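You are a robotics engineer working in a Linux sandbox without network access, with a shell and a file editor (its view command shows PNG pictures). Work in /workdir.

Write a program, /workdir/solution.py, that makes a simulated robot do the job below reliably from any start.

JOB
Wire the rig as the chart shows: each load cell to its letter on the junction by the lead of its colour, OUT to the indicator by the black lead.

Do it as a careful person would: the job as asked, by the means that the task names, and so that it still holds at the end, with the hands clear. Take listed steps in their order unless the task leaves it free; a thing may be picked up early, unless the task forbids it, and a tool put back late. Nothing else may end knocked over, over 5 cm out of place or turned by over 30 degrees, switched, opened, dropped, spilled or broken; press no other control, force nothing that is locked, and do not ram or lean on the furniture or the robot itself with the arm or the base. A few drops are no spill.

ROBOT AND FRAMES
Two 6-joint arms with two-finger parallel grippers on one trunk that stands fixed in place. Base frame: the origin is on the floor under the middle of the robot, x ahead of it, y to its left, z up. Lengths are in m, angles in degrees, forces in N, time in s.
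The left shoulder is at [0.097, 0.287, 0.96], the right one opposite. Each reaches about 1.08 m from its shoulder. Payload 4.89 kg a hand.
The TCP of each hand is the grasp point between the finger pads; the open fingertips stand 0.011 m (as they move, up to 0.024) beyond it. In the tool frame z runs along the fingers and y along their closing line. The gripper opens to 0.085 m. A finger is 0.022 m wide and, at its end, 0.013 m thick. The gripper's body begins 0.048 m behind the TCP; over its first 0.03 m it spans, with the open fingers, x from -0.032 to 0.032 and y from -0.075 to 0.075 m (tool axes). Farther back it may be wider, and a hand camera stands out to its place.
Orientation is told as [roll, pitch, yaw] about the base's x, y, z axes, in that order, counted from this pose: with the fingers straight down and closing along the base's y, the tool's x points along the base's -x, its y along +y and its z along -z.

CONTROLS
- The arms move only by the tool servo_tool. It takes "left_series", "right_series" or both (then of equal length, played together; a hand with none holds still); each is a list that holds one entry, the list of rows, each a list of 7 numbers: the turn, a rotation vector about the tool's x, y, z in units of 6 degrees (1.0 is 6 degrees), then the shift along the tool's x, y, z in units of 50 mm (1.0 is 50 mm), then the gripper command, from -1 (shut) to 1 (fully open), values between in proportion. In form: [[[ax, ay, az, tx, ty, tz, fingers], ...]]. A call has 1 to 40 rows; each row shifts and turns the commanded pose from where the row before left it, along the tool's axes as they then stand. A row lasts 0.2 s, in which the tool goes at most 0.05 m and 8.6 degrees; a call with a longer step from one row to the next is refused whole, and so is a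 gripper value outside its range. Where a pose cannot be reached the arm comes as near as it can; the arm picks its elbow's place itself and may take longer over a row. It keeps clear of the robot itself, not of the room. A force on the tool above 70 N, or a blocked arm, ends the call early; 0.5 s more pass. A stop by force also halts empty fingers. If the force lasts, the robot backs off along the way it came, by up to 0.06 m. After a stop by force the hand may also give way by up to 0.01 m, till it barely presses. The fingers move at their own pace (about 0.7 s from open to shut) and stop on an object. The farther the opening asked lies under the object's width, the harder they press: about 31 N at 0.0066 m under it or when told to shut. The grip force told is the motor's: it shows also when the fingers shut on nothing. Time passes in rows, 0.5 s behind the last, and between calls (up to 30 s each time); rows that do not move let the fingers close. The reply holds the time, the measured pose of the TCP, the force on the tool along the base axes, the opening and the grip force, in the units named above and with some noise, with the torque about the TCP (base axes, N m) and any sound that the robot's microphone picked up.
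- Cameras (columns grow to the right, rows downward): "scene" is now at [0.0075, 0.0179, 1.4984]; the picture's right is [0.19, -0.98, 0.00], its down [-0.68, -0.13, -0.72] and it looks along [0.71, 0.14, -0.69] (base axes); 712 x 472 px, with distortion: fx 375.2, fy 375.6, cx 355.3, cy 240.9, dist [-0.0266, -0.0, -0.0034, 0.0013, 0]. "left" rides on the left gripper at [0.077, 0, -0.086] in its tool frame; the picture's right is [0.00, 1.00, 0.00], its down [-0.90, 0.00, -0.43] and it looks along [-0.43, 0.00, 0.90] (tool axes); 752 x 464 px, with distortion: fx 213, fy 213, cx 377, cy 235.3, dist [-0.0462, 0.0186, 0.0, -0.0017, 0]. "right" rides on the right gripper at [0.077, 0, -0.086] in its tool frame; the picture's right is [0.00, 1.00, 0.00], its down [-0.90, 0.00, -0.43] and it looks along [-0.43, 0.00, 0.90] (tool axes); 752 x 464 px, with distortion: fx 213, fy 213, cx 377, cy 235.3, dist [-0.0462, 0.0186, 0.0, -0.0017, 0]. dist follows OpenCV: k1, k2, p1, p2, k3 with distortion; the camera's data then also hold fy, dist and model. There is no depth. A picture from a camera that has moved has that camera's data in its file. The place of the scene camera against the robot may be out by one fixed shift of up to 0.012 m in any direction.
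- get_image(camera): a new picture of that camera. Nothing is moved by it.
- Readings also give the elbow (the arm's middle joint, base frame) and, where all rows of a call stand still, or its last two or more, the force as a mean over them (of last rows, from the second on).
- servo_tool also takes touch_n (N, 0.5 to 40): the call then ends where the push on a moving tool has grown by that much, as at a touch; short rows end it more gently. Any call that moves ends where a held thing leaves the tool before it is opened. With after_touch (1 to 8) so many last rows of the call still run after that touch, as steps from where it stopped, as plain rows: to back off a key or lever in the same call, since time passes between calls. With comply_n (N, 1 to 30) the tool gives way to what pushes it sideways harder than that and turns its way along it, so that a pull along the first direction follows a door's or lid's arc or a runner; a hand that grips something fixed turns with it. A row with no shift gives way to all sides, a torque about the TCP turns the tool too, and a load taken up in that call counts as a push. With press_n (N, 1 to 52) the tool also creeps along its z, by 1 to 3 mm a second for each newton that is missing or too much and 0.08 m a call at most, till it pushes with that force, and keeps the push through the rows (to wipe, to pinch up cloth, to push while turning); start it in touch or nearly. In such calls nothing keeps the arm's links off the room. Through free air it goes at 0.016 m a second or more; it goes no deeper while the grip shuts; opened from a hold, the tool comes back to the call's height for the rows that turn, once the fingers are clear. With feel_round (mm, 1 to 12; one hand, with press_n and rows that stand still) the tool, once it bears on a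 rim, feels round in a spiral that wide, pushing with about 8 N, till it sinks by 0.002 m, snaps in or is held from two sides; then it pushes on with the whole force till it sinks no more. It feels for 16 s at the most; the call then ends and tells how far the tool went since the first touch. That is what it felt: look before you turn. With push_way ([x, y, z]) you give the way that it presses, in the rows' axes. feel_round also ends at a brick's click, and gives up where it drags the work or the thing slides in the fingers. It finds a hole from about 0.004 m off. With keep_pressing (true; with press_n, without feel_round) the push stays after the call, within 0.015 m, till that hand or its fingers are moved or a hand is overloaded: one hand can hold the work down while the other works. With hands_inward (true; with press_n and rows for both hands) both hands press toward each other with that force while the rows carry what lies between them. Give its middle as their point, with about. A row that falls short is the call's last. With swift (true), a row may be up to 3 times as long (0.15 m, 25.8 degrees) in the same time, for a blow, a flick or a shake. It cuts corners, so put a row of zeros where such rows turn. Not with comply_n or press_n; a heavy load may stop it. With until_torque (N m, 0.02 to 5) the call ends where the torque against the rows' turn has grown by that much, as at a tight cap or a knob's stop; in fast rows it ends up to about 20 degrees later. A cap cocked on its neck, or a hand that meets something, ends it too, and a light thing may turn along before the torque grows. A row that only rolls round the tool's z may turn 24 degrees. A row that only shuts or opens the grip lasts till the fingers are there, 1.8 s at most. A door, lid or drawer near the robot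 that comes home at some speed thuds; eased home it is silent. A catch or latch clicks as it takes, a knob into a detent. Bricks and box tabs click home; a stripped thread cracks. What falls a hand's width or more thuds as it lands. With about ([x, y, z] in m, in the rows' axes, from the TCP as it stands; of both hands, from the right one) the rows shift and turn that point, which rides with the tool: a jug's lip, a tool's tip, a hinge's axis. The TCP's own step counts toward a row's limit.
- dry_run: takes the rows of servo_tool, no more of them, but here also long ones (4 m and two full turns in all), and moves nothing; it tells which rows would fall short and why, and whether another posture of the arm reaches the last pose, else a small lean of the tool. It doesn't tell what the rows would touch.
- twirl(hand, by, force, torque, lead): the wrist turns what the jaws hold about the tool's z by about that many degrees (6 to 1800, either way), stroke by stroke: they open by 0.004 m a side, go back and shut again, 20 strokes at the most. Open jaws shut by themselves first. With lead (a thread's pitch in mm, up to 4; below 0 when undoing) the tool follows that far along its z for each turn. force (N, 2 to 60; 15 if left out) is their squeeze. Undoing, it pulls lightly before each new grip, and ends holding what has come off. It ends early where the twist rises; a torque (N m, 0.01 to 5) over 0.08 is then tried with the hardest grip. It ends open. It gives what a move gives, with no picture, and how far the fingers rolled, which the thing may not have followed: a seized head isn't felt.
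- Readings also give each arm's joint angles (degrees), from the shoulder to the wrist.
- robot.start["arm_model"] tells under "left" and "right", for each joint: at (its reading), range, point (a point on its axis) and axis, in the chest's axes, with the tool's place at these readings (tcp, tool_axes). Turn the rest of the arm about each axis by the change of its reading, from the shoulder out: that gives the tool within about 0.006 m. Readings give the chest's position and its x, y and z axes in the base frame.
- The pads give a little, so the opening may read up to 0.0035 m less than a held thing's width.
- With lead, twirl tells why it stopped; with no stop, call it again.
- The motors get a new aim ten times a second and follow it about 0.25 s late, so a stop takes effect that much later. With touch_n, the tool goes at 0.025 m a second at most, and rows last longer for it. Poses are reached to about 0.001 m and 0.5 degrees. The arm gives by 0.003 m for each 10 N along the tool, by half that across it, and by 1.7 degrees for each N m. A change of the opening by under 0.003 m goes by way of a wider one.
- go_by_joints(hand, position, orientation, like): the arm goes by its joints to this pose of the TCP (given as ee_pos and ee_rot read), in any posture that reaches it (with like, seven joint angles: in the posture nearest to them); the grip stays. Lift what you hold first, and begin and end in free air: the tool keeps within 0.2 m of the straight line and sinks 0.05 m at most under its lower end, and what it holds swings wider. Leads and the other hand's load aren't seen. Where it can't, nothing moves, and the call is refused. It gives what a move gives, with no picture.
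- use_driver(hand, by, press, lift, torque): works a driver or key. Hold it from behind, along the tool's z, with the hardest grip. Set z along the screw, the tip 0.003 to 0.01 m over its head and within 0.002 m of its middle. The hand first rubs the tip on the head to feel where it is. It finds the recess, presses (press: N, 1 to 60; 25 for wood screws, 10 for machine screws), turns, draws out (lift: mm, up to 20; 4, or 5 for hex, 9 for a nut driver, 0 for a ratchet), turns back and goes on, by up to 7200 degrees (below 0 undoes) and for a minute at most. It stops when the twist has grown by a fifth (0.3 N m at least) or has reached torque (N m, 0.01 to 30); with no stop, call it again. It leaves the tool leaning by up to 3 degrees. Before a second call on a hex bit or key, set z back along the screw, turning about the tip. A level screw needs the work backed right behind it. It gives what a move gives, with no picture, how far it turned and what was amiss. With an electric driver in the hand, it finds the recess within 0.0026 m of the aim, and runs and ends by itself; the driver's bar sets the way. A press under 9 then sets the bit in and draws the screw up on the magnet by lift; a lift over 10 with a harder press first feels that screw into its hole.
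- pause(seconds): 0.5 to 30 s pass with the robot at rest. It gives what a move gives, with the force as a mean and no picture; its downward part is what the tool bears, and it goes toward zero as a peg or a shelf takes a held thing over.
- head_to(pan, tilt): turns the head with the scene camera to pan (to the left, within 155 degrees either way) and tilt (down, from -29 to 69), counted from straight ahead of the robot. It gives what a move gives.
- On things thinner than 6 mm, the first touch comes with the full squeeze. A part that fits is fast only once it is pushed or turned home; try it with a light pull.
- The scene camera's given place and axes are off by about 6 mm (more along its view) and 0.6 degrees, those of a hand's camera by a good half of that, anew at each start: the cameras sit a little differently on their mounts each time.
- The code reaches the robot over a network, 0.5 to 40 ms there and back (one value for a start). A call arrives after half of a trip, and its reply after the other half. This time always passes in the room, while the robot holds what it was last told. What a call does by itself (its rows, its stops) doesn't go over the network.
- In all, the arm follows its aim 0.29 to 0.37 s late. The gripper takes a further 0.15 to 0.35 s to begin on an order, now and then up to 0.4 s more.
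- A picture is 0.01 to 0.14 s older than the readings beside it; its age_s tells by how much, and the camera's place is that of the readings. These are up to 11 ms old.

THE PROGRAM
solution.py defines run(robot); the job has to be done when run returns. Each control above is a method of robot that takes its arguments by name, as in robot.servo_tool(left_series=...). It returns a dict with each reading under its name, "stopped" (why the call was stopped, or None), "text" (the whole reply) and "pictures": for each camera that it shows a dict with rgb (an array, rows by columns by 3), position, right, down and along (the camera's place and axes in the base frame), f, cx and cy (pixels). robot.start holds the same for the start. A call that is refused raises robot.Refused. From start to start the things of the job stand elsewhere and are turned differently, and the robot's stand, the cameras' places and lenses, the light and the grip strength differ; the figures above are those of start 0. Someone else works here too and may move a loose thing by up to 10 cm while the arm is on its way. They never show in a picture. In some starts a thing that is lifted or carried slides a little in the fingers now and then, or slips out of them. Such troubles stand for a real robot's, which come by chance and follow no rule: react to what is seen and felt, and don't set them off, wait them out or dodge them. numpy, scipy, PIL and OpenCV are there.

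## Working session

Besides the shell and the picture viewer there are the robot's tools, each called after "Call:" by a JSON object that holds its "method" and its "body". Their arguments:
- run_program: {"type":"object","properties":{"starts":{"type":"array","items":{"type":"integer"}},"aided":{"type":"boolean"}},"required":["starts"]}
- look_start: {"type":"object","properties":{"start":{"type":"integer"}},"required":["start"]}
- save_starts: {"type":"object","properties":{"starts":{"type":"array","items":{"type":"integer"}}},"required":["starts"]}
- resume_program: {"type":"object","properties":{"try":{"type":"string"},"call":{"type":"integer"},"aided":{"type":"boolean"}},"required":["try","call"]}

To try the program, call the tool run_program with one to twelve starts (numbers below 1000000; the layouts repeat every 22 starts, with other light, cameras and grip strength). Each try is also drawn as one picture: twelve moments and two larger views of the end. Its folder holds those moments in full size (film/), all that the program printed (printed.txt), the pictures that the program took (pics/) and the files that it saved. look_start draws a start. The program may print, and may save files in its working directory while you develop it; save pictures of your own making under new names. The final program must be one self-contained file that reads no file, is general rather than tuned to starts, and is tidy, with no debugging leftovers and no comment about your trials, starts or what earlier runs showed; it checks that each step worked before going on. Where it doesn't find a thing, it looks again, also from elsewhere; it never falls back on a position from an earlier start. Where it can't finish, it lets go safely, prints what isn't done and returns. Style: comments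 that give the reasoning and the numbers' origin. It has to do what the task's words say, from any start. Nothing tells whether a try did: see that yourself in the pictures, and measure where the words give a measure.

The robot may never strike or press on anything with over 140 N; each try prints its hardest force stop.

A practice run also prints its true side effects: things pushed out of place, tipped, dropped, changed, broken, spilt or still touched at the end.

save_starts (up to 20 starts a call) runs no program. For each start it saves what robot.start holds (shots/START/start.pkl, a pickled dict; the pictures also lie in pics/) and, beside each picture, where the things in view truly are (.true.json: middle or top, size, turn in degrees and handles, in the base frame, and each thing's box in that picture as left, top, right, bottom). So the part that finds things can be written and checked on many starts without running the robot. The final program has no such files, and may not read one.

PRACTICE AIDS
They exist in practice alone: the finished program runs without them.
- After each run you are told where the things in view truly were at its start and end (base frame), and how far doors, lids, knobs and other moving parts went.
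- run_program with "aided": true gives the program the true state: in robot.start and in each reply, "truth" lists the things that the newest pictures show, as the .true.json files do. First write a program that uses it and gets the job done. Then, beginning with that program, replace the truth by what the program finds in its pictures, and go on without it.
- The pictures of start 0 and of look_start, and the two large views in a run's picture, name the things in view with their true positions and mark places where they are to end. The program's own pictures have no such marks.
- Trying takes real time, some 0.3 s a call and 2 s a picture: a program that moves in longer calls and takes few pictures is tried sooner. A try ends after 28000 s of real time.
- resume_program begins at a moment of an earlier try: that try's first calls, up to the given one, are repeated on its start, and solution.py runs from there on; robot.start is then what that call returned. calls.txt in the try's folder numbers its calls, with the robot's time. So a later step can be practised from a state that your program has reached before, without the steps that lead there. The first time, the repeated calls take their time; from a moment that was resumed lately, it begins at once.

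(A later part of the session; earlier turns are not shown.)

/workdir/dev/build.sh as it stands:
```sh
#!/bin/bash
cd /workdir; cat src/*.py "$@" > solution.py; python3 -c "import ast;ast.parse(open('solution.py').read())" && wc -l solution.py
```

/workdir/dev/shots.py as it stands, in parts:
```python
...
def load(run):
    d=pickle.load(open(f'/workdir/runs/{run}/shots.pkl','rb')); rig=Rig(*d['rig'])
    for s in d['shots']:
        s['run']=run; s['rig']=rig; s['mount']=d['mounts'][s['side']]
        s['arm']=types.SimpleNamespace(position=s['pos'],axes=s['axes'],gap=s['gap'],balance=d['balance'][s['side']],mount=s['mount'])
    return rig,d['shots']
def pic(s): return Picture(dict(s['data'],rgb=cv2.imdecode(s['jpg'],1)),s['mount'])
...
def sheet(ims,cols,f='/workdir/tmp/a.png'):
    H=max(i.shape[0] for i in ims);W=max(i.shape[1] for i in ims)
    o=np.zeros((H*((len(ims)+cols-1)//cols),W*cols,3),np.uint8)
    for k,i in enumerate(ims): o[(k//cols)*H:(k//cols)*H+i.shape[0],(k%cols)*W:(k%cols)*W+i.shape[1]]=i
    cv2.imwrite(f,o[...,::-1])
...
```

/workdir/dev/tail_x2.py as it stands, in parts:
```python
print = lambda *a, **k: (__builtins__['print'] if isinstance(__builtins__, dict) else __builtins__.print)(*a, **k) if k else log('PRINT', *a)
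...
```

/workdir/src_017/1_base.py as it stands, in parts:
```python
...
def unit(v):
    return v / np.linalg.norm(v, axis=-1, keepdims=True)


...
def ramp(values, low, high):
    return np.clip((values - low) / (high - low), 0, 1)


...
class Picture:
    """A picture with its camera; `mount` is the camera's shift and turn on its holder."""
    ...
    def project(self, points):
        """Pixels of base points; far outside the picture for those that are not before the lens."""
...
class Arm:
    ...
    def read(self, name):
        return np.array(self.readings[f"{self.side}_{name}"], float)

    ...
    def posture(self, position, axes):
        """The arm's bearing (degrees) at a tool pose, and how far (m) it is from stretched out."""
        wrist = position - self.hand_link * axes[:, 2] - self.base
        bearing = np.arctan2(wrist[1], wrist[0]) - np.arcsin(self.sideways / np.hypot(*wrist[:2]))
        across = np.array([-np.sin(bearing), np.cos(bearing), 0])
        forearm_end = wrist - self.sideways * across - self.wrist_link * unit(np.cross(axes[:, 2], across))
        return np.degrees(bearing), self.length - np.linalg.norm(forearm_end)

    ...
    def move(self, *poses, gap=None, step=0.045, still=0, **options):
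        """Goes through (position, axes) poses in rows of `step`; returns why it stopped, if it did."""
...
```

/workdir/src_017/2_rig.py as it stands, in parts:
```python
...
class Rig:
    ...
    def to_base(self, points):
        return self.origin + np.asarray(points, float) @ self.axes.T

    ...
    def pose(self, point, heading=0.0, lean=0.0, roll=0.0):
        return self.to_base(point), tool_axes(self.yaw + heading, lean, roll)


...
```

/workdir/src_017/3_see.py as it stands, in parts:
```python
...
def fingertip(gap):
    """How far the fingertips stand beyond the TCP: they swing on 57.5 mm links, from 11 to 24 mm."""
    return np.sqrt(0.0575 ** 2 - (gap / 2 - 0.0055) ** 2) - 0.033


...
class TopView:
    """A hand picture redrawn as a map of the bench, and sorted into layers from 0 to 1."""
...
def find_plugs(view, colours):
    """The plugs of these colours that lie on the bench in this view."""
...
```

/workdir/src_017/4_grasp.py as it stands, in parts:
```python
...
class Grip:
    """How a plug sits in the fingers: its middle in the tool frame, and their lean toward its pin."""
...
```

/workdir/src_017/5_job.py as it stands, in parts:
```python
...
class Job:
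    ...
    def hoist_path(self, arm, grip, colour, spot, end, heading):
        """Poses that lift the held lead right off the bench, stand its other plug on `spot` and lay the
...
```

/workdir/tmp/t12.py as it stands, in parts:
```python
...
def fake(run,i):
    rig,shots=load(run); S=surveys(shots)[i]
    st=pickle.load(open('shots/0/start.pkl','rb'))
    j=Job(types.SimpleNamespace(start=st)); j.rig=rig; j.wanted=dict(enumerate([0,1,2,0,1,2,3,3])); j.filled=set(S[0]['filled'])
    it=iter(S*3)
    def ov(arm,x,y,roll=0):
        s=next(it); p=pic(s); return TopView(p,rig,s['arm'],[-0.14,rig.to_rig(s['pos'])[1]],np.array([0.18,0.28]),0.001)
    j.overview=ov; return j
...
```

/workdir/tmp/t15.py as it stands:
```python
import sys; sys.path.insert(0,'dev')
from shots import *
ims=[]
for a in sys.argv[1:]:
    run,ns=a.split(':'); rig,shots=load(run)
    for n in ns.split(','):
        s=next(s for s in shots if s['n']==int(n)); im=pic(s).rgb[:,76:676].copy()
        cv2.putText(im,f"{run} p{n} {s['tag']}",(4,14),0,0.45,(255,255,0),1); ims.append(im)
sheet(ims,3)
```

View /workdir/tmp/a.png

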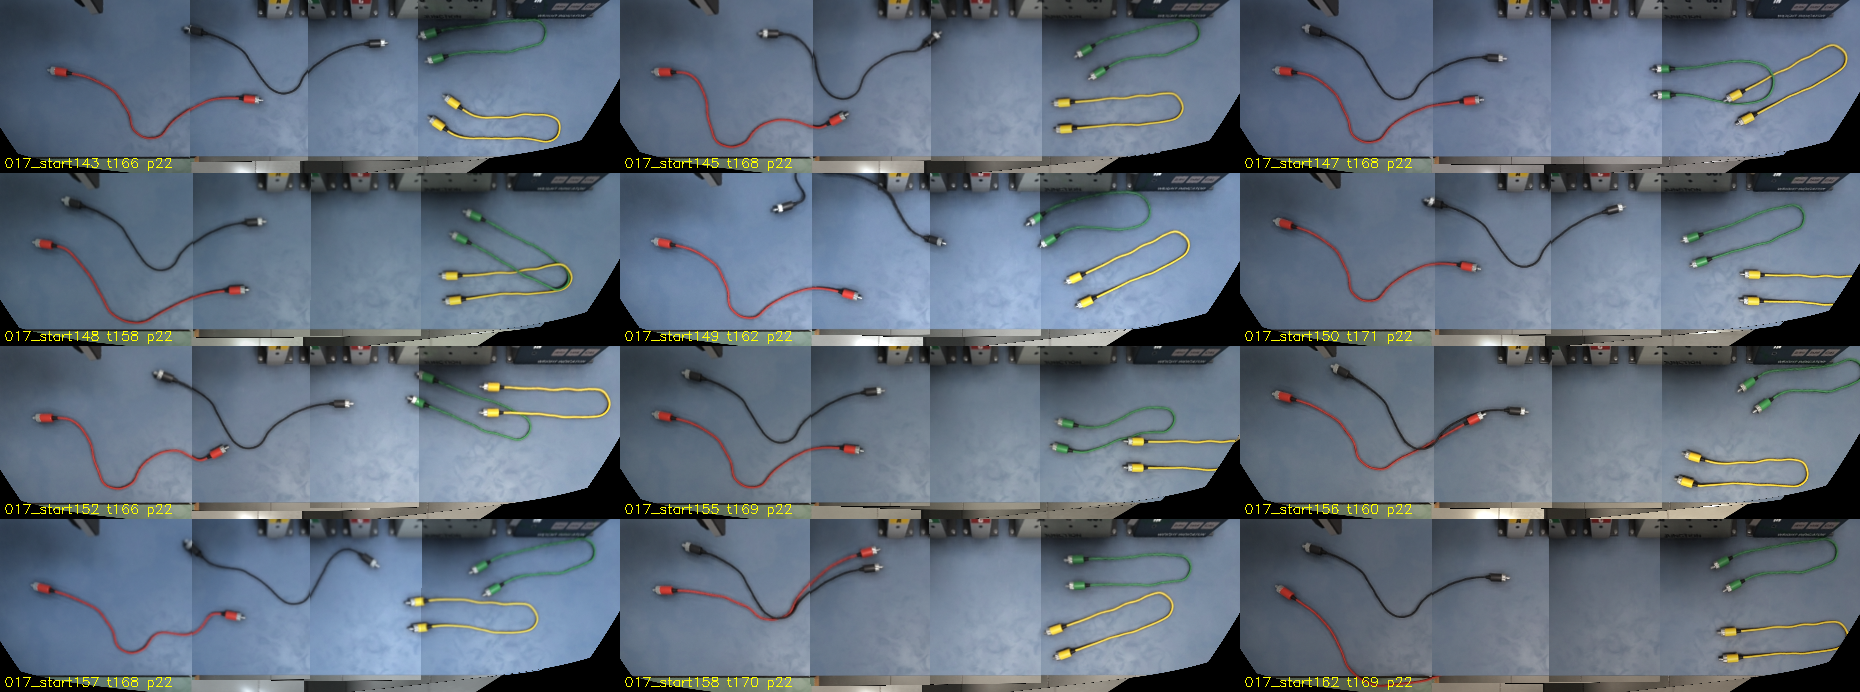

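```bash
cd /workdir && for n in 147 155; do grep -E "survey|>> set|XX|hoist.* 3 " runs/017_start$n/log.txt | sed -E 's/ [yg]\[[^]]*\]//g; s/grip\([^)]*\)//' | awk '/hoist/{last=$0;next}{if(last)print last;last="";print}' | sed -n 4,14p | cut -c1-170; done;  grep -E "survey|>> (set|beg|fet)|XX|hoist|thud" runs/017_start162/log.txt | sed -E 's/ [yg]\[[^]]*\]//g; s/grip\([^)]*\)//' | awk '/hoist/{last=$0;next}{if(last)print last;last="";print}' | cut -c1-170 | sed -n '1,5p;20,50p'
```

```text
 125.2 c74 p20 >> set_aside G(b[-119,81,8 h100 r-0 s0.55] left  c0.03 land0) 6
 139.0 c82 p21 >> hoist_path left  3 [-0.06   0.16   0.008] [-0.03   0.57   0.008] 90
 178.5 c101 p25 survey ->  r[-107,630,8 h83 r-0 s0.83] r[-165,257,8 h278 r-0 s0.66] b[-81,211,8 h268 r0 s0.60] F
 178.5 c101 p25 >> set_aside G(b[-81,211,8 h268 r0 s0.60] left  c0.03 land0) 6
 193.4 c109 p26 >> hoist_path left  3 [-0.06   0.16   0.008] [-0.03   0.57   0.008] 90
 236.5 c128 p30 survey ->  r[-107,630,8 h81 r-0 s0.82] r[-162,253,8 h291 r-0 s0.66] b[-92,232,8 h235 r-0 s0.61] F
 236.5 c128 p30 >> set_aside G(b[-92,232,8 h235 r-0 s0.61] left  c0.03 land0) 6
 245.0 c131 p31 XX set_aside the plug is no longer there gap 26.9 at [-101.  216.  115.]
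 260.9 c143 p35 survey ->  r[-107,630,8 h82 r-0 s0.83] r[-162,253,8 h291 r-0 s0.69] b[-93,232,8 h235 r0 s0.64] F
 260.9 c143 p35 >> set_aside G(b[-93,232,8 h235 r0 s0.64] left  c0.03 land0) 6
 269.5 c146 p36 XX set_aside the plug is no longer there gap 27.3 at [-103.  216.  113.]
 126.0 c74 p20 >> set_aside G(b[-103,110,8 h85 r0 s0.54] left  c0.03 land0) 6
 140.4 c82 p21 >> hoist_path left  3 [-0.06   0.16   0.008] [-0.03   0.57   0.008] 90
 177.7 c100 p25 survey ->  r[-105,631,8 h78 r0 s0.82] r[-171,257,8 h264 r-0 s0.66] b[-56,215,8 h278 r0 s0.56] F
 177.7 c100 p25 >> set_aside G(b[-56,215,8 h278 r0 s0.56] left  c0.33 land0) 6
 190.8 c108 p26 >> hoist_path left  3 [-0.06   0.16   0.008] [-0.03   0.57   0.008] 90
 233.7 c127 p30 survey ->  r[-105,631,8 h77 r-0 s0.83] r[-166,252,8 h279 r0 s0.66] b[-81,223,8 h248 r-0 s0.55] F
 233.7 c127 p30 >> set_aside G(b[-81,223,8 h248 r-0 s0.55] left  c0.03 land0) 6
 249.9 c135 p31 >> hoist_path left  3 [-0.06   0.16   0.008] [-0.03   0.57   0.008] 90
 294.0 c154 p35 survey ->  r[-104,631,8 h73 r-0 s0.81] r[-169,246,8 h281 r0 s0.69] b[-62,238,8 h294 r-0 s0.56] F
 294.0 c154 p35 >> set_aside G(b[-62,238,8 h294 r-0 s0.56] left  c0.03 land0) 6
 307.8 c162 p36 >> hoist_path left  3 [-0.06   0.16   0.008] [-0.03   0.57   0.008] 90
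  70.4 c47 p15 survey ->  r[-155,201,8 h124 r0 s0.77] r[-113,231,8 h124 r-0 s0.77] b[-54,54,8 h57 r-0 s0.51] b[-98,82,8 h55 r0 s0.44] F
  70.4 c47 p15 >> set_aside G(r[-155,201,8 h124 r0 s0.77] left  c0.03 land0) 2
  86.2 c55 p16 >> hoist_path left  2 [-0.18   0.22   0.008] [-0.11   0.63   0.008] 90
 125.6 c73 p20 survey ->  r[-112,628,8 h57 r-0 s0.84] b[-60,56,8 h62 r-0 s0.68] b[-98,82,8 h57 r-0 s0.67] F
 125.6 c73 p20 >> set_aside G(b[-98,82,8 h57 r-0 s0.67] left  c0.03 land0) 6
 378.2 c214 p52 survey ->   r[-112,628,8 h57 r0 s0.84] b[-136,228,8 h224 r-0 s0.61] F03
 378.2 c214 p52 >> begin G(g[-98,-266,8 h117 r0 s0.69] left  c0.03 land0) 1
 392.4 c222 p53 >> hoist_path left  1 [-0.12  -0.22   0.008] [-0.11   0.085  0.   ] 0
 434.9 c244 p58 survey ->   r[-112,628,8 h57 r0 s0.84] b[-136,228,8 h224 r-0 s0.63] F013
 444.2 c249 p59 XX finish something is in the fingers' way gap 27.2 at [-156. -159.   26.]
 458.8 c262 p63 survey ->   r[-112,628,8 h57 r0 s0.84] b[-135,228,8 h224 r0 s0.64] F013
 458.8 c262 p63 >> begin G(g[-15,85,40 h0 r0 s1.00] left  c0.25 land0) 1
 471.7 c268 p63 >> hoist_path left  1 [-0.12  -0.28   0.008] [-0.11   0.085  0.   ] 0
 517.5 c290 p68 survey ->   r[-112,628,8 h56 r0 s0.84] b[-135,228,8 h224 r-0 s0.61] F013
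 555.5 c317 p74 survey ->    r[-112,628,8 h57 r0 s0.84] b[-136,228,8 h223 r-0 s0.62] F0134
 555.5 c317 p74 >> begin G(r[-112,628,8 h57 r0 s0.84] left  c0.03 land0) 2
 568.5 c325 p75 >> hoist_path left  2 [-0.12  -0.22   0.008] [-0.11  0.    0.  ] 0
 576.0 c326 p75    ! servo_tool thud row 34 (left hand): the held thing left the tool; the commanded pose is now the [0.4, 1.2, -0.4]
 576.0 c326 p75 XX begin the plug slipped out or was held back gap 0.0 at [-158.  498.  456.]
 590.8 c339 p79 survey ->    r[-253,416,8 h63 r-0 s0.72] b[-136,228,8 h225 r-0 s0.62] F0134
 590.8 c339 p79 >> begin G(r[-253,416,8 h63 r-0 s0.72] left  c0.96 land0) 2
 604.9 c347 p80 >> hoist_path left  2 [-0.1    0.02   0.008] [-0.11  -0.187  0.   ] 0
 651.1 c366 p81 XX begin the plug did not go in gap 14.8 at [-127. -179.   27.]
 665.5 c380 p85 survey ->    r[-122,-185,8 h3 r-0 s0.74] r[-99,102,8 h61 r0 s0.65] b[-135,228,8 h225 r0 s0.62] F0134
 665.5 c380 p85 >> begin G(r[-122,-185,8 h3 r-0 s0.74] left  c0.03 land0) 2
 679.5 c388 p86 >> hoist_path left  2 [-0.12  -0.28   0.008] [-0.11  0.    0.  ] 0
 718.4 c409 p91 survey ->    r[-195,-283,8 h268 r-0 s0.69] b[-136,228,8 h224 r-0 s0.62] F01234
 755.6 c436 p97 survey ->     b[-136,228,8 h224 r-0 s0.63] F012345
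 755.6 c436 p97 >> begin G(b[-136,228,8 h224 r-0 s0.63] left  c0.03 land0) 6
 763.6 c439 p98 XX begin the plug is no longer there gap 26.8 at [-150.  217.  111.]
 778.7 c451 p102 survey ->     b[-135,228,8 h225 r-0 s0.61] F012345
 778.7 c451 p102 >> begin G(b[-135,228,8 h225 r-0 s0.61] left  c0.03 land0) 6
 785.5 c454 p103 XX begin the plug is no longer there gap 27.2 at [-151.  216.  109.]
 800.4 c466 p107 survey ->     b[-136,228,8 h224 r-0 s0.62] F012345
 800.4 c466 p107 >> fetch left [0.7538 0.5039 0.7688]  0.029 b[-136,228,8 h224 r-0 s0.62]
 829.5 c486 p111 survey ->     b[-123,295,8 h219 r-0 s0.61] F012345
```

```bash
cd /workdir && python3 tmp/t15.py 017_start147:22,31 017_start162:17,98,59,81 && cp tmp/a.png tmp/b.png; python3 dev/shots.py 017_start162:1,3,5,8,9,11,12,16,17; grep -E "plug_in|lay_down|pick" runs/017_start162/log.txt | cut -c1-100 | tail -12; grep -B3 -A2 thud runs/017_start155/log.txt | cut -c1-170
```

```text
 604.9 c347 p80 pick -> grip(-3.9,19.4 l10) gap 14.8 at [-255.  402.   66.]
 651.1 c366 p81 lay_down ->  slid 0.8
 679.5 c388 p86 pick -> grip(-3.9,19.4 l10) gap 14.7 at [-136. -185.   65.]
 702.4 c395 p87 plug_in ->  slid -2.7 gap 14.7 at [-20.   0.  58.]
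 731.5 c417 p92 pick -> grip(-3.9,19.4 l10) gap 14.7 at [-193. -270.   67.]
 741.2 c422 p93 plug_in ->  slid 0.5 gap 14.8 at [ -24. -187.   59.]
 843.7 c494 p112 pick -> grip(-4.0,18.6 l0) gap 16.0 at [-116.  294.   63.]
 895.6 c514 p113 lay_down ->  slid -0.5
 925.6 c536 p118 pick -> grip(-3.9,19.4 l10) gap 16.0 at [-141. -391.   66.]
 948.6 c543 p119 plug_in ->  slid -2.5 gap 16.0 at [ -20. -231.   59.]
 978.7 c565 p124 pick -> grip(-3.8,21.7 l20) gap 16.0 at [-235. -374.   64.]
 988.8 c570 p125 plug_in ->  slid -0.7 gap 15.1 at [ -26. -335.   60.]
 805.9 c440 p95    ! servo_tool pop  [0.0, 0.2, -0.4]
 807.2 c441 p95 pick -> grip(-3.9,14.7 l10) gap 15.2 at [ -51. -231.   93.]
 807.2 c441 p95 >> hoist_path left grip(-3.9,14.7 l10) 3 [-0.18  -0.42   0.008] [-0.11  -0.231  0.   ] 0
 816.0 c442 p95    ! servo_tool thud  [0.0, 0.8, 0.0]
 831.9 c448 p96    ! servo_tool snap row 12 (left hand): the force on the tool changed by as much as was asked; the  [1.5, -3.8, -0.8]
 831.9 c448 p96 plug_in ->  slid 1.3 gap 14.9 at [ -22. -231.   54.]
```

View /workdir/tmp/b.png

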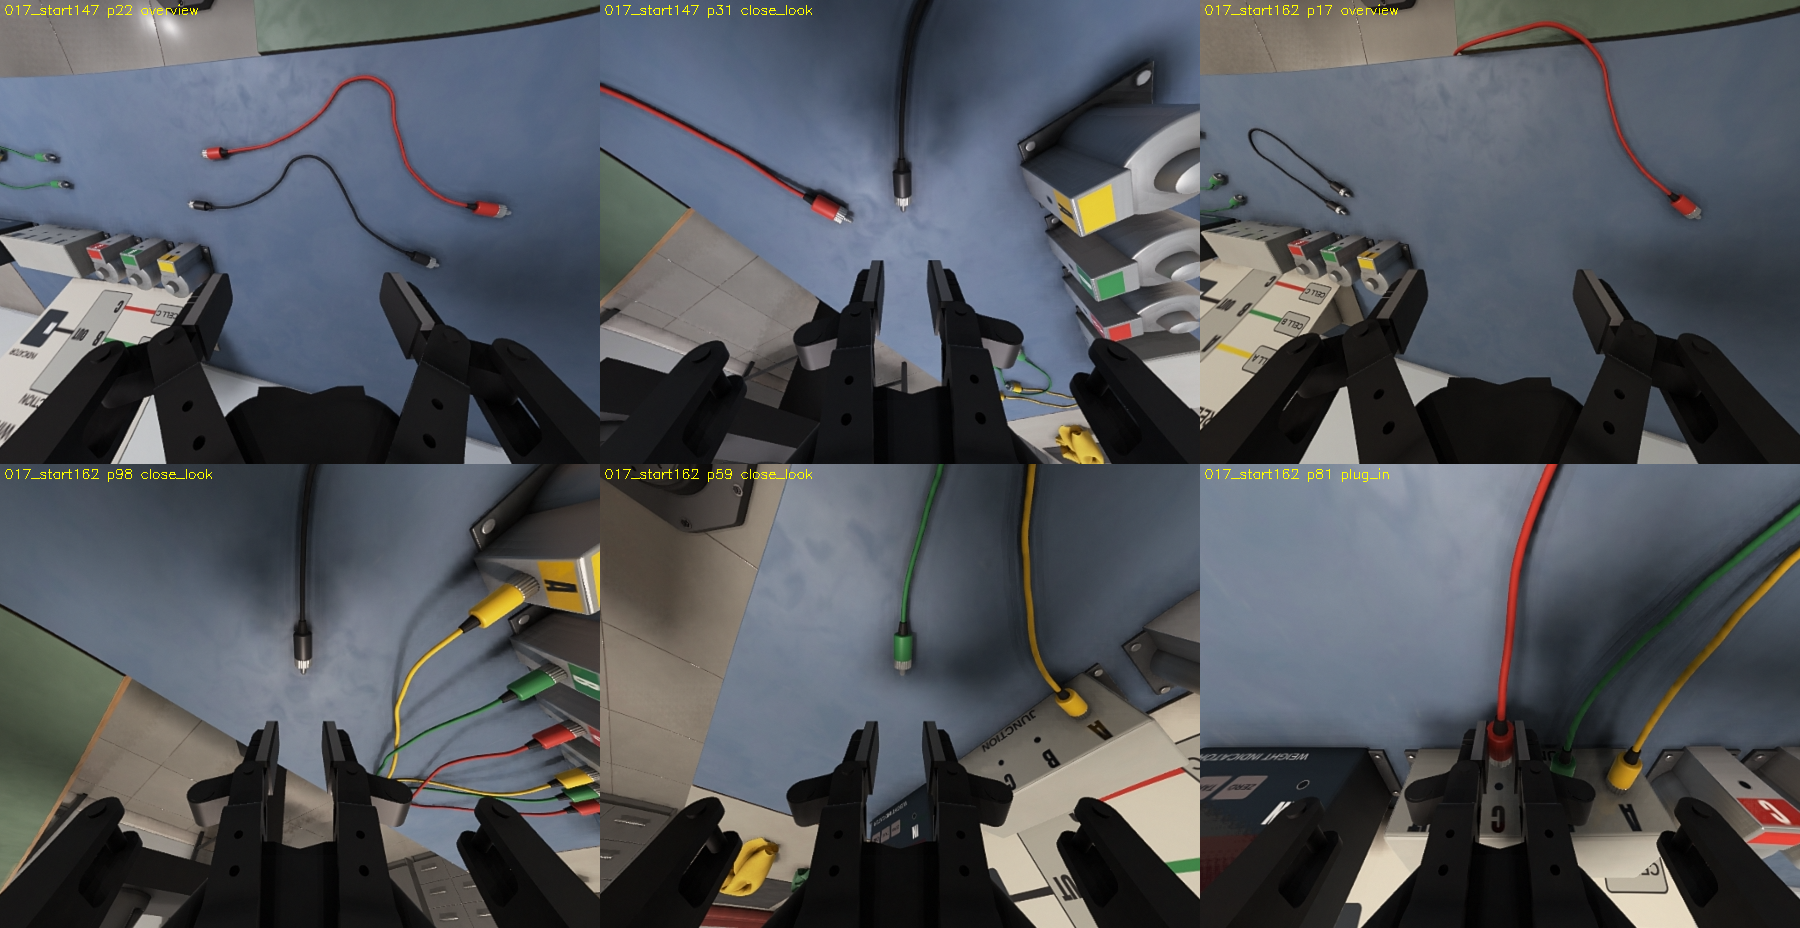

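View /workdir/tmp/a.png

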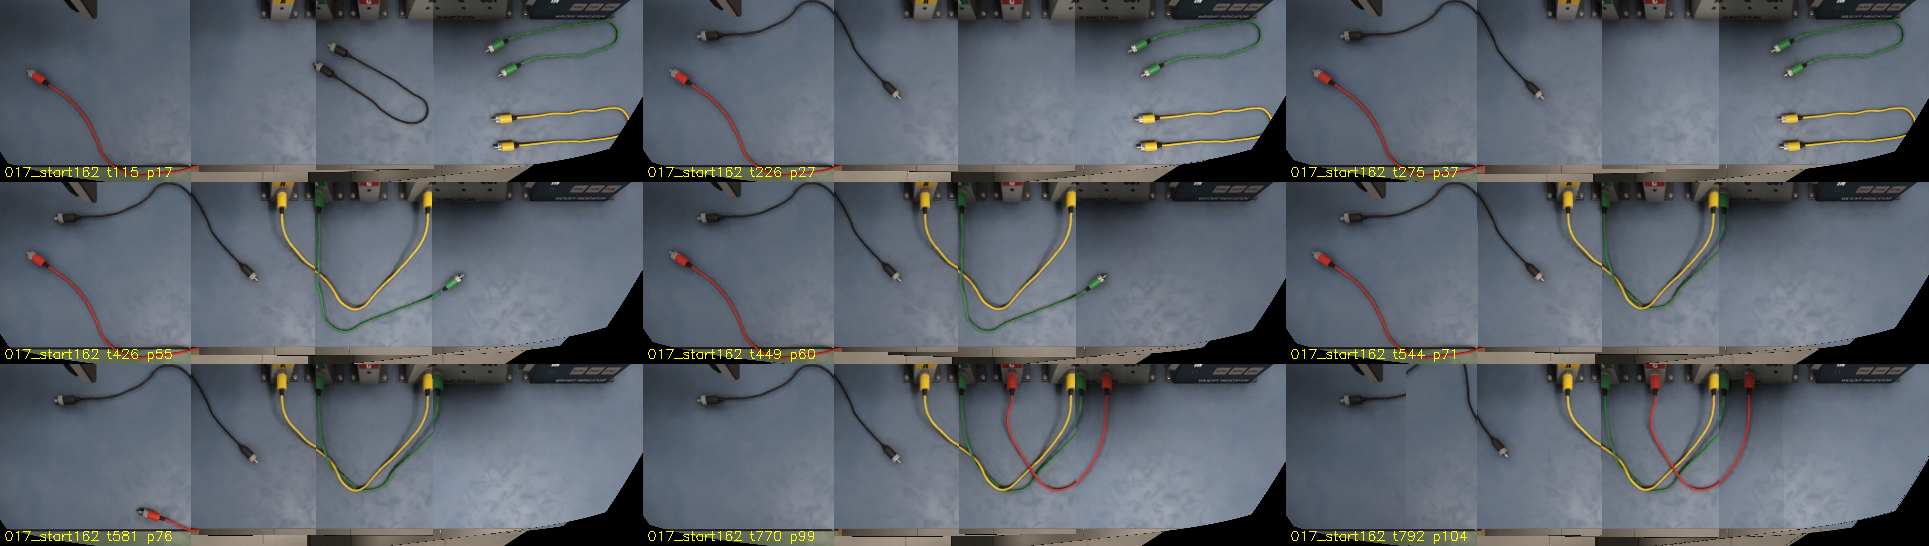

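```bash
cd /workdir && cat > tmp/t18.py <<'P'
import sys; sys.path.insert(0,'dev')
from shots import *
ims=[]
for a in sys.argv[1:]:
    run,n,c,x,y=a.split(':'); rig,shots=load(run); s=next(s for s in shots if s['n']==int(n))
    v=TopView(pic(s),rig,s['arm'],np.array([float(x),float(y)])/1000,np.array([0.085,0.085]),0.0005)
    print(a,[(p.pose.round(3),round(p.score,2)) for p in find_plugs(v,[int(c)])])
    g=lambda l:np.dstack([(l*255).astype(np.uint8)]*3)
    ims.append(np.hstack([v.rgb,g(v.layers[...,int(c)]),g(v.layers[...,4])]))
sheet(ims,2)
P
python3 tmp/t18.py 017_start147:31:3:-92:232 017_start162:98:3:-136:228; grep -B4 "fingers' way" runs/017_start162/log.txt runs/015_start92/log.txt | cut -c1-200
```

```text
017_start147:31:3:-92:232 [(array([-0.08 ,  0.246,  0.008, 33.02 ,  0.   ]), np.float64(0.2))]
017_start162:98:3:-136:228 [(array([-0.125,  0.243,  0.008, 70.494,  0.   ]), np.float64(0.22))]
runs/017_start162/log.txt- 420.3 c230 p54 plug_in ->  slid 1.5 gap 15.6 at [-23.  85.  58.]
runs/017_start162/log.txt- 434.9 c244 p58 survey ->   g[-155,-161,8 h307 r-0 s0.62] r[-112,628,8 h57 r0 s0.84] b[-136,228,8 h224 r-0 s0.63] F013
runs/017_start162/log.txt- 434.9 c244 p58 >> finish G(g[-155,-161,8 h307 r-0 s0.62] left grip(-3.9,19.4 l10) c0.03 land0) 4
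runs/017_start162/log.txt- 440.8 c247 p59 close_look -> g[-154,-162,8 h307 r-0 s0.79] 
runs/017_start162/log.txt: 444.2 c249 p59 XX finish something is in the fingers' way gap 27.2 at [-156. -159.   26.]
runs/017_start162/log.txt: 444.2 c249 p59 PRINT The green lead: something is in the fingers' way; looking again.
--
runs/015_start92/log.txt- 536.6 c286 p58 plug_in ->  slid -2.7 gap 15.4 at [ -21. -231.   55.]
runs/015_start92/log.txt- 547.5 c297 p61 survey ->     b[-205,-379,8 h286 r0 s0.52] F0123456
runs/015_start92/log.txt- 547.5 c297 p61 >> finish G(b[-205,-379,8 h286 r0 s0.52] left grip(-3.8,21.7 l20) c0.34 land0) 7
runs/015_start92/log.txt- 553.2 c300 p62 close_look -> b[-205,-379,8 h285 r0 s0.66] 
runs/015_start92/log.txt: 556.4 c302 p62 XX finish something is in the fingers' way gap 27.1 at [-209. -370.   30.]
runs/015_start92/log.txt: 556.4 c302 p62 PRINT The black lead: something is in the fingers' way; looking again.
```

View /workdir/tmp/a.png

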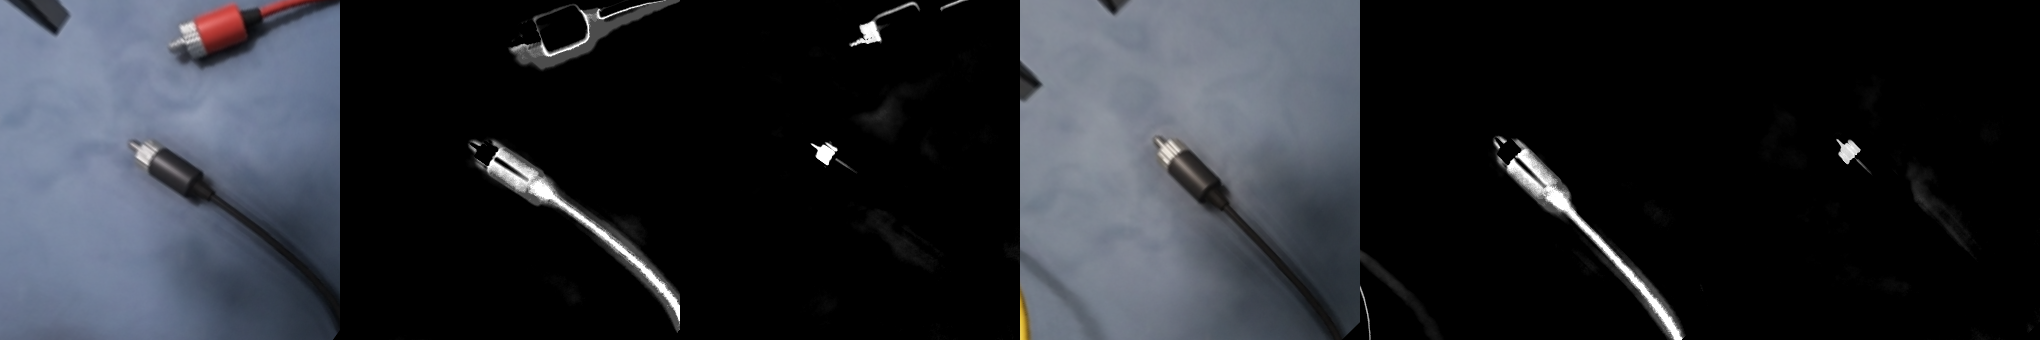

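```bash
cd /workdir && cat > tmp/t19.py <<'P'
import sys; sys.path.insert(0,'dev'); sys.path.insert(0,'tmp')
from t12 import *
j=fake('017_start143',0); rig=j.rig; a=j.left
s=load('017_start143')[1][-1]; d=s['data']
for x,y,z,lean,roll in [(-0.11,0.45,0.22,0,-15),(-0.11,0.45,0.22,8,-15),(-0.11,0.47,0.22,8,-10),(-0.11,0.47,0.23,8,-8),(-0.10,0.47,0.22,8,-10),(-0.085,0.2,0.22,0,0)]:
    p,ax=rig.pose([x,y,z],0,lean,roll)
    P=Picture(dict(d,rgb=np.zeros((464,752,3),np.uint8),position=p+ax@[0.077,0,-0.086],right=ax@[0,1,0],down=ax@unit(np.array([-0.9,0,-0.43])),along=ax@unit(np.array([-0.43,0,0.9]))))
    row=P.project(p+ax@[0.013,0,fingertip(0.085)+0.001])[1]; out=[]
    for yy in (0.25,0.45,0.57,0.7):
        xs=np.arange(-0.4,0.2,0.002); uv=P.project(rig.to_base(np.c_[xs,xs*0+yy,xs*0+0.008])); ok=(uv[:,1]>0)&(uv[:,1]<row)&(uv[:,0]>0)&(uv[:,0]<751)
        out.append((round(xs[ok].min(),3),round(xs[ok].max(),3)) if ok.any() else None)
    print((x,y,z,lean,roll),round(a.posture(p,ax)[1],3),str(out).replace('np.float64',''))
P
python3 tmp/t19.py
```

```text
(-0.11, 0.45, 0.22, 0, -15) 0.02 [((-0.332), (0.036)), ((-0.31), (0.002)), ((-0.296), (-0.018)), ((-0.246), (-0.038))]
(-0.11, 0.45, 0.22, 8, -15) 0.052 [((-0.286), (0.09)), ((-0.272), (0.044)), ((-0.262), (0.018)), ((-0.202), (-0.01))]
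(-0.11, 0.47, 0.22, 8, -10) 0.053 [((-0.282), (0.082)), ((-0.274), (0.052)), ((-0.268), (0.034)), ((-0.252), (0.014))]
(-0.11, 0.47, 0.23, 8, -8) 0.055 [((-0.282), (0.086)), ((-0.278), (0.06)), ((-0.272), (0.046)), ((-0.26), (0.032))]
(-0.1, 0.47, 0.22, 8, -10) 0.046 [((-0.272), (0.092)), ((-0.264), (0.062)), ((-0.258), (0.044)), ((-0.242), (0.024))]
(-0.085, 0.2, 0.22, 0, 0) 0.119 [((-0.288), (0.032)), ((-0.284), (0.032)), ((-0.262), (0.034)), ((-0.11), (0.032))]
```

```bash
cd /workdir && sed -n '324,328p' runs/017_start162/calls.txt | cut -c1-200; ls runs/017_start162; grep -n "thud" -B3 runs/017_start162/log.txt | cut -c1-260; python3 - <<'P'
import sys; sys.path.insert(0,'/workdir/dev')
from shots import *
rig,shots=load('017_start162'); print(repr(rig.origin),rig.yaw)
P
```

```text
324 567.3 s servo_tool
325 568.5 s servo_tool
326 576.0 s servo_tool
327 577.4 s servo_tool
328 580.0 s servo_tool
calls.txt
film
film.png
log.txt
pics
printed.txt
shots.pkl
solution.py
74- 561.8 c320 p75 close_look -> r[-112,628,8 h56 r-0 s0.93] 
75- 568.5 c325 p75 pick -> grip(-3.9,19.4 l10) gap 14.9 at [-120.  617.   64.]
76- 568.5 c325 p75 >> hoist_path left grip(-3.9,19.4 l10) 2 [-0.12  -0.22   0.008] [-0.11  0.    0.  ] 0
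77: 576.0 c326 p75    ! servo_tool thud row 34 (left hand): the held thing left the tool; the commanded pose is now the [0.4, 1.2, -0.4]
array([0.8945, 0.28  , 0.7398]) -0.06452109343757344
```

```bash
cd /workdir && cat > dev/tail_snag.py <<'P'
def run(robot):
    import types, pickle
    st = dict(robot.start)
    st0 = pickle.load(open('/workdir/shots/0/start.pkl','rb')) if 'arm_model' not in st else st
    fake = types.SimpleNamespace(start=dict(st0, **st), servo_tool=robot.servo_tool)
    j = Job(fake); j.rig = Rig(np.array([0.8945, 0.28, 0.7398]), -0.06); arm = j.left; arm.gap = 0
    grip = Grip(np.array([-0.0039, 0, 0.0194]), 10)
    path = j.hoist_path(arm, grip, 2, np.array([-0.12,-0.22,0.008]), np.array([-0.11,0,0]), 0)
    arm.move(*path[:2], step=0.015)
    a, b = path[1], path[2]
    for h in np.arange(0.2, 0.53, 0.03):
        s = arm.move(grip.pose(j.rig, [-0.14, 0.5, h], 0, 50 * ramp(h, 0.14, 0.52)), step=0.015)
        print(round(h, 2), arm.read('wrist_force'), arm.read('finger_gap'), s and s[:60])
        if s: break
P
dev/build.sh dev/tail_snag.py
```

```text
1171 solution.py
```

Call:
{"method": "resume_program", "body": {"try": "017_start162", "call": 325}}

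```text
start 162: the program ran to its end; ended at 582 s after 13 calls; force stops 0; side effects: rig red lead a is still touched; picture: runs/018_start162/film.png
truly, at the start (base frame, m): red lead middle [0.831, 0.392, 0.748]; red plug middle [0.74, 0.481, 0.748], turned -145.0 degrees; red plug middle [0.782, 0.511, 0.748], turned 35.0 degrees; black lead middle [0.753, 0.247, 0.743]; black plug middle [0.797, 0.363, 0.748], turned -33.0 degrees; black plug middle [0.84, 0.334, 0.748], turned -33.0 degrees; yellow lead middle [0.69, -0.114, 0.743]; yellow plug middle [0.653, 0.02, 0.748], turned 5.0 degrees; yellow plug middle [0.705, 0.024, 0.748], turned 5.0 degrees; green lead middle [0.855, -0.098, 0.743]; green plug middle [0.796, 0.014, 0.748], turned -152.0 degrees; green plug middle [0.842, 0.038, 0.748], turned 28.0 degrees
truly, at the end (base frame, m): red lead middle [0.735, 0.788, 1.04]; red plug middle [0.757, 0.781, 1.269], turned -26.0 degrees; red plug middle [0.739, 0.789, 0.806], turned 10.0 degrees; black lead middle [0.774, 0.679, 0.743]; black plug middle [0.866, 0.845, 0.748], turned 144.0 degrees; black plug middle [0.81, 0.491, 0.748], turned -169.0 degrees; yellow lead middle [0.69, -0.114, 0.743]; yellow plug middle [0.653, 0.02, 0.748], turned 5.0 degrees; yellow plug middle [0.705, 0.024, 0.748], turned 5.0 degrees; green lead middle [0.855, -0.098, 0.743]; green plug middle [0.796, 0.015, 0.748], turned 28.0 degrees; green plug middle [0.842, 0.038, 0.748], turned 28.0 degrees; yellow duster middle [0.765, -0.497, 0.765]
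0.2 [0.  0.4 0.6] 0.0145 None
0.23 [ 0.4 -0.4 -0.3] 0.0145 None
0.26 [-0.5 -0.7  0. ] 0.0145 None
0.29 [ 0.  -0.6 -0.5] 0.0145 None
0.32 [-0.2  0.  -0.3] 0.0145 None
0.35 [-0.2 -0.2 -1.3] 0.0145 None
0.38 [-2.9 -3.7 -9.3] 0.0145 None
0.41 [-11.2 -13.4 -30. ] 0.0145 None
0.44 [-0.4  0.1 -0.3] 0.0145 None
0.47 [-0.7  0.   0.2] 0.0145 None
0.5 [ 0.5 -0.3  0.4] 0.0145 None
0.53 [-0.4 -0.5  0.1] 0.0145 None
```

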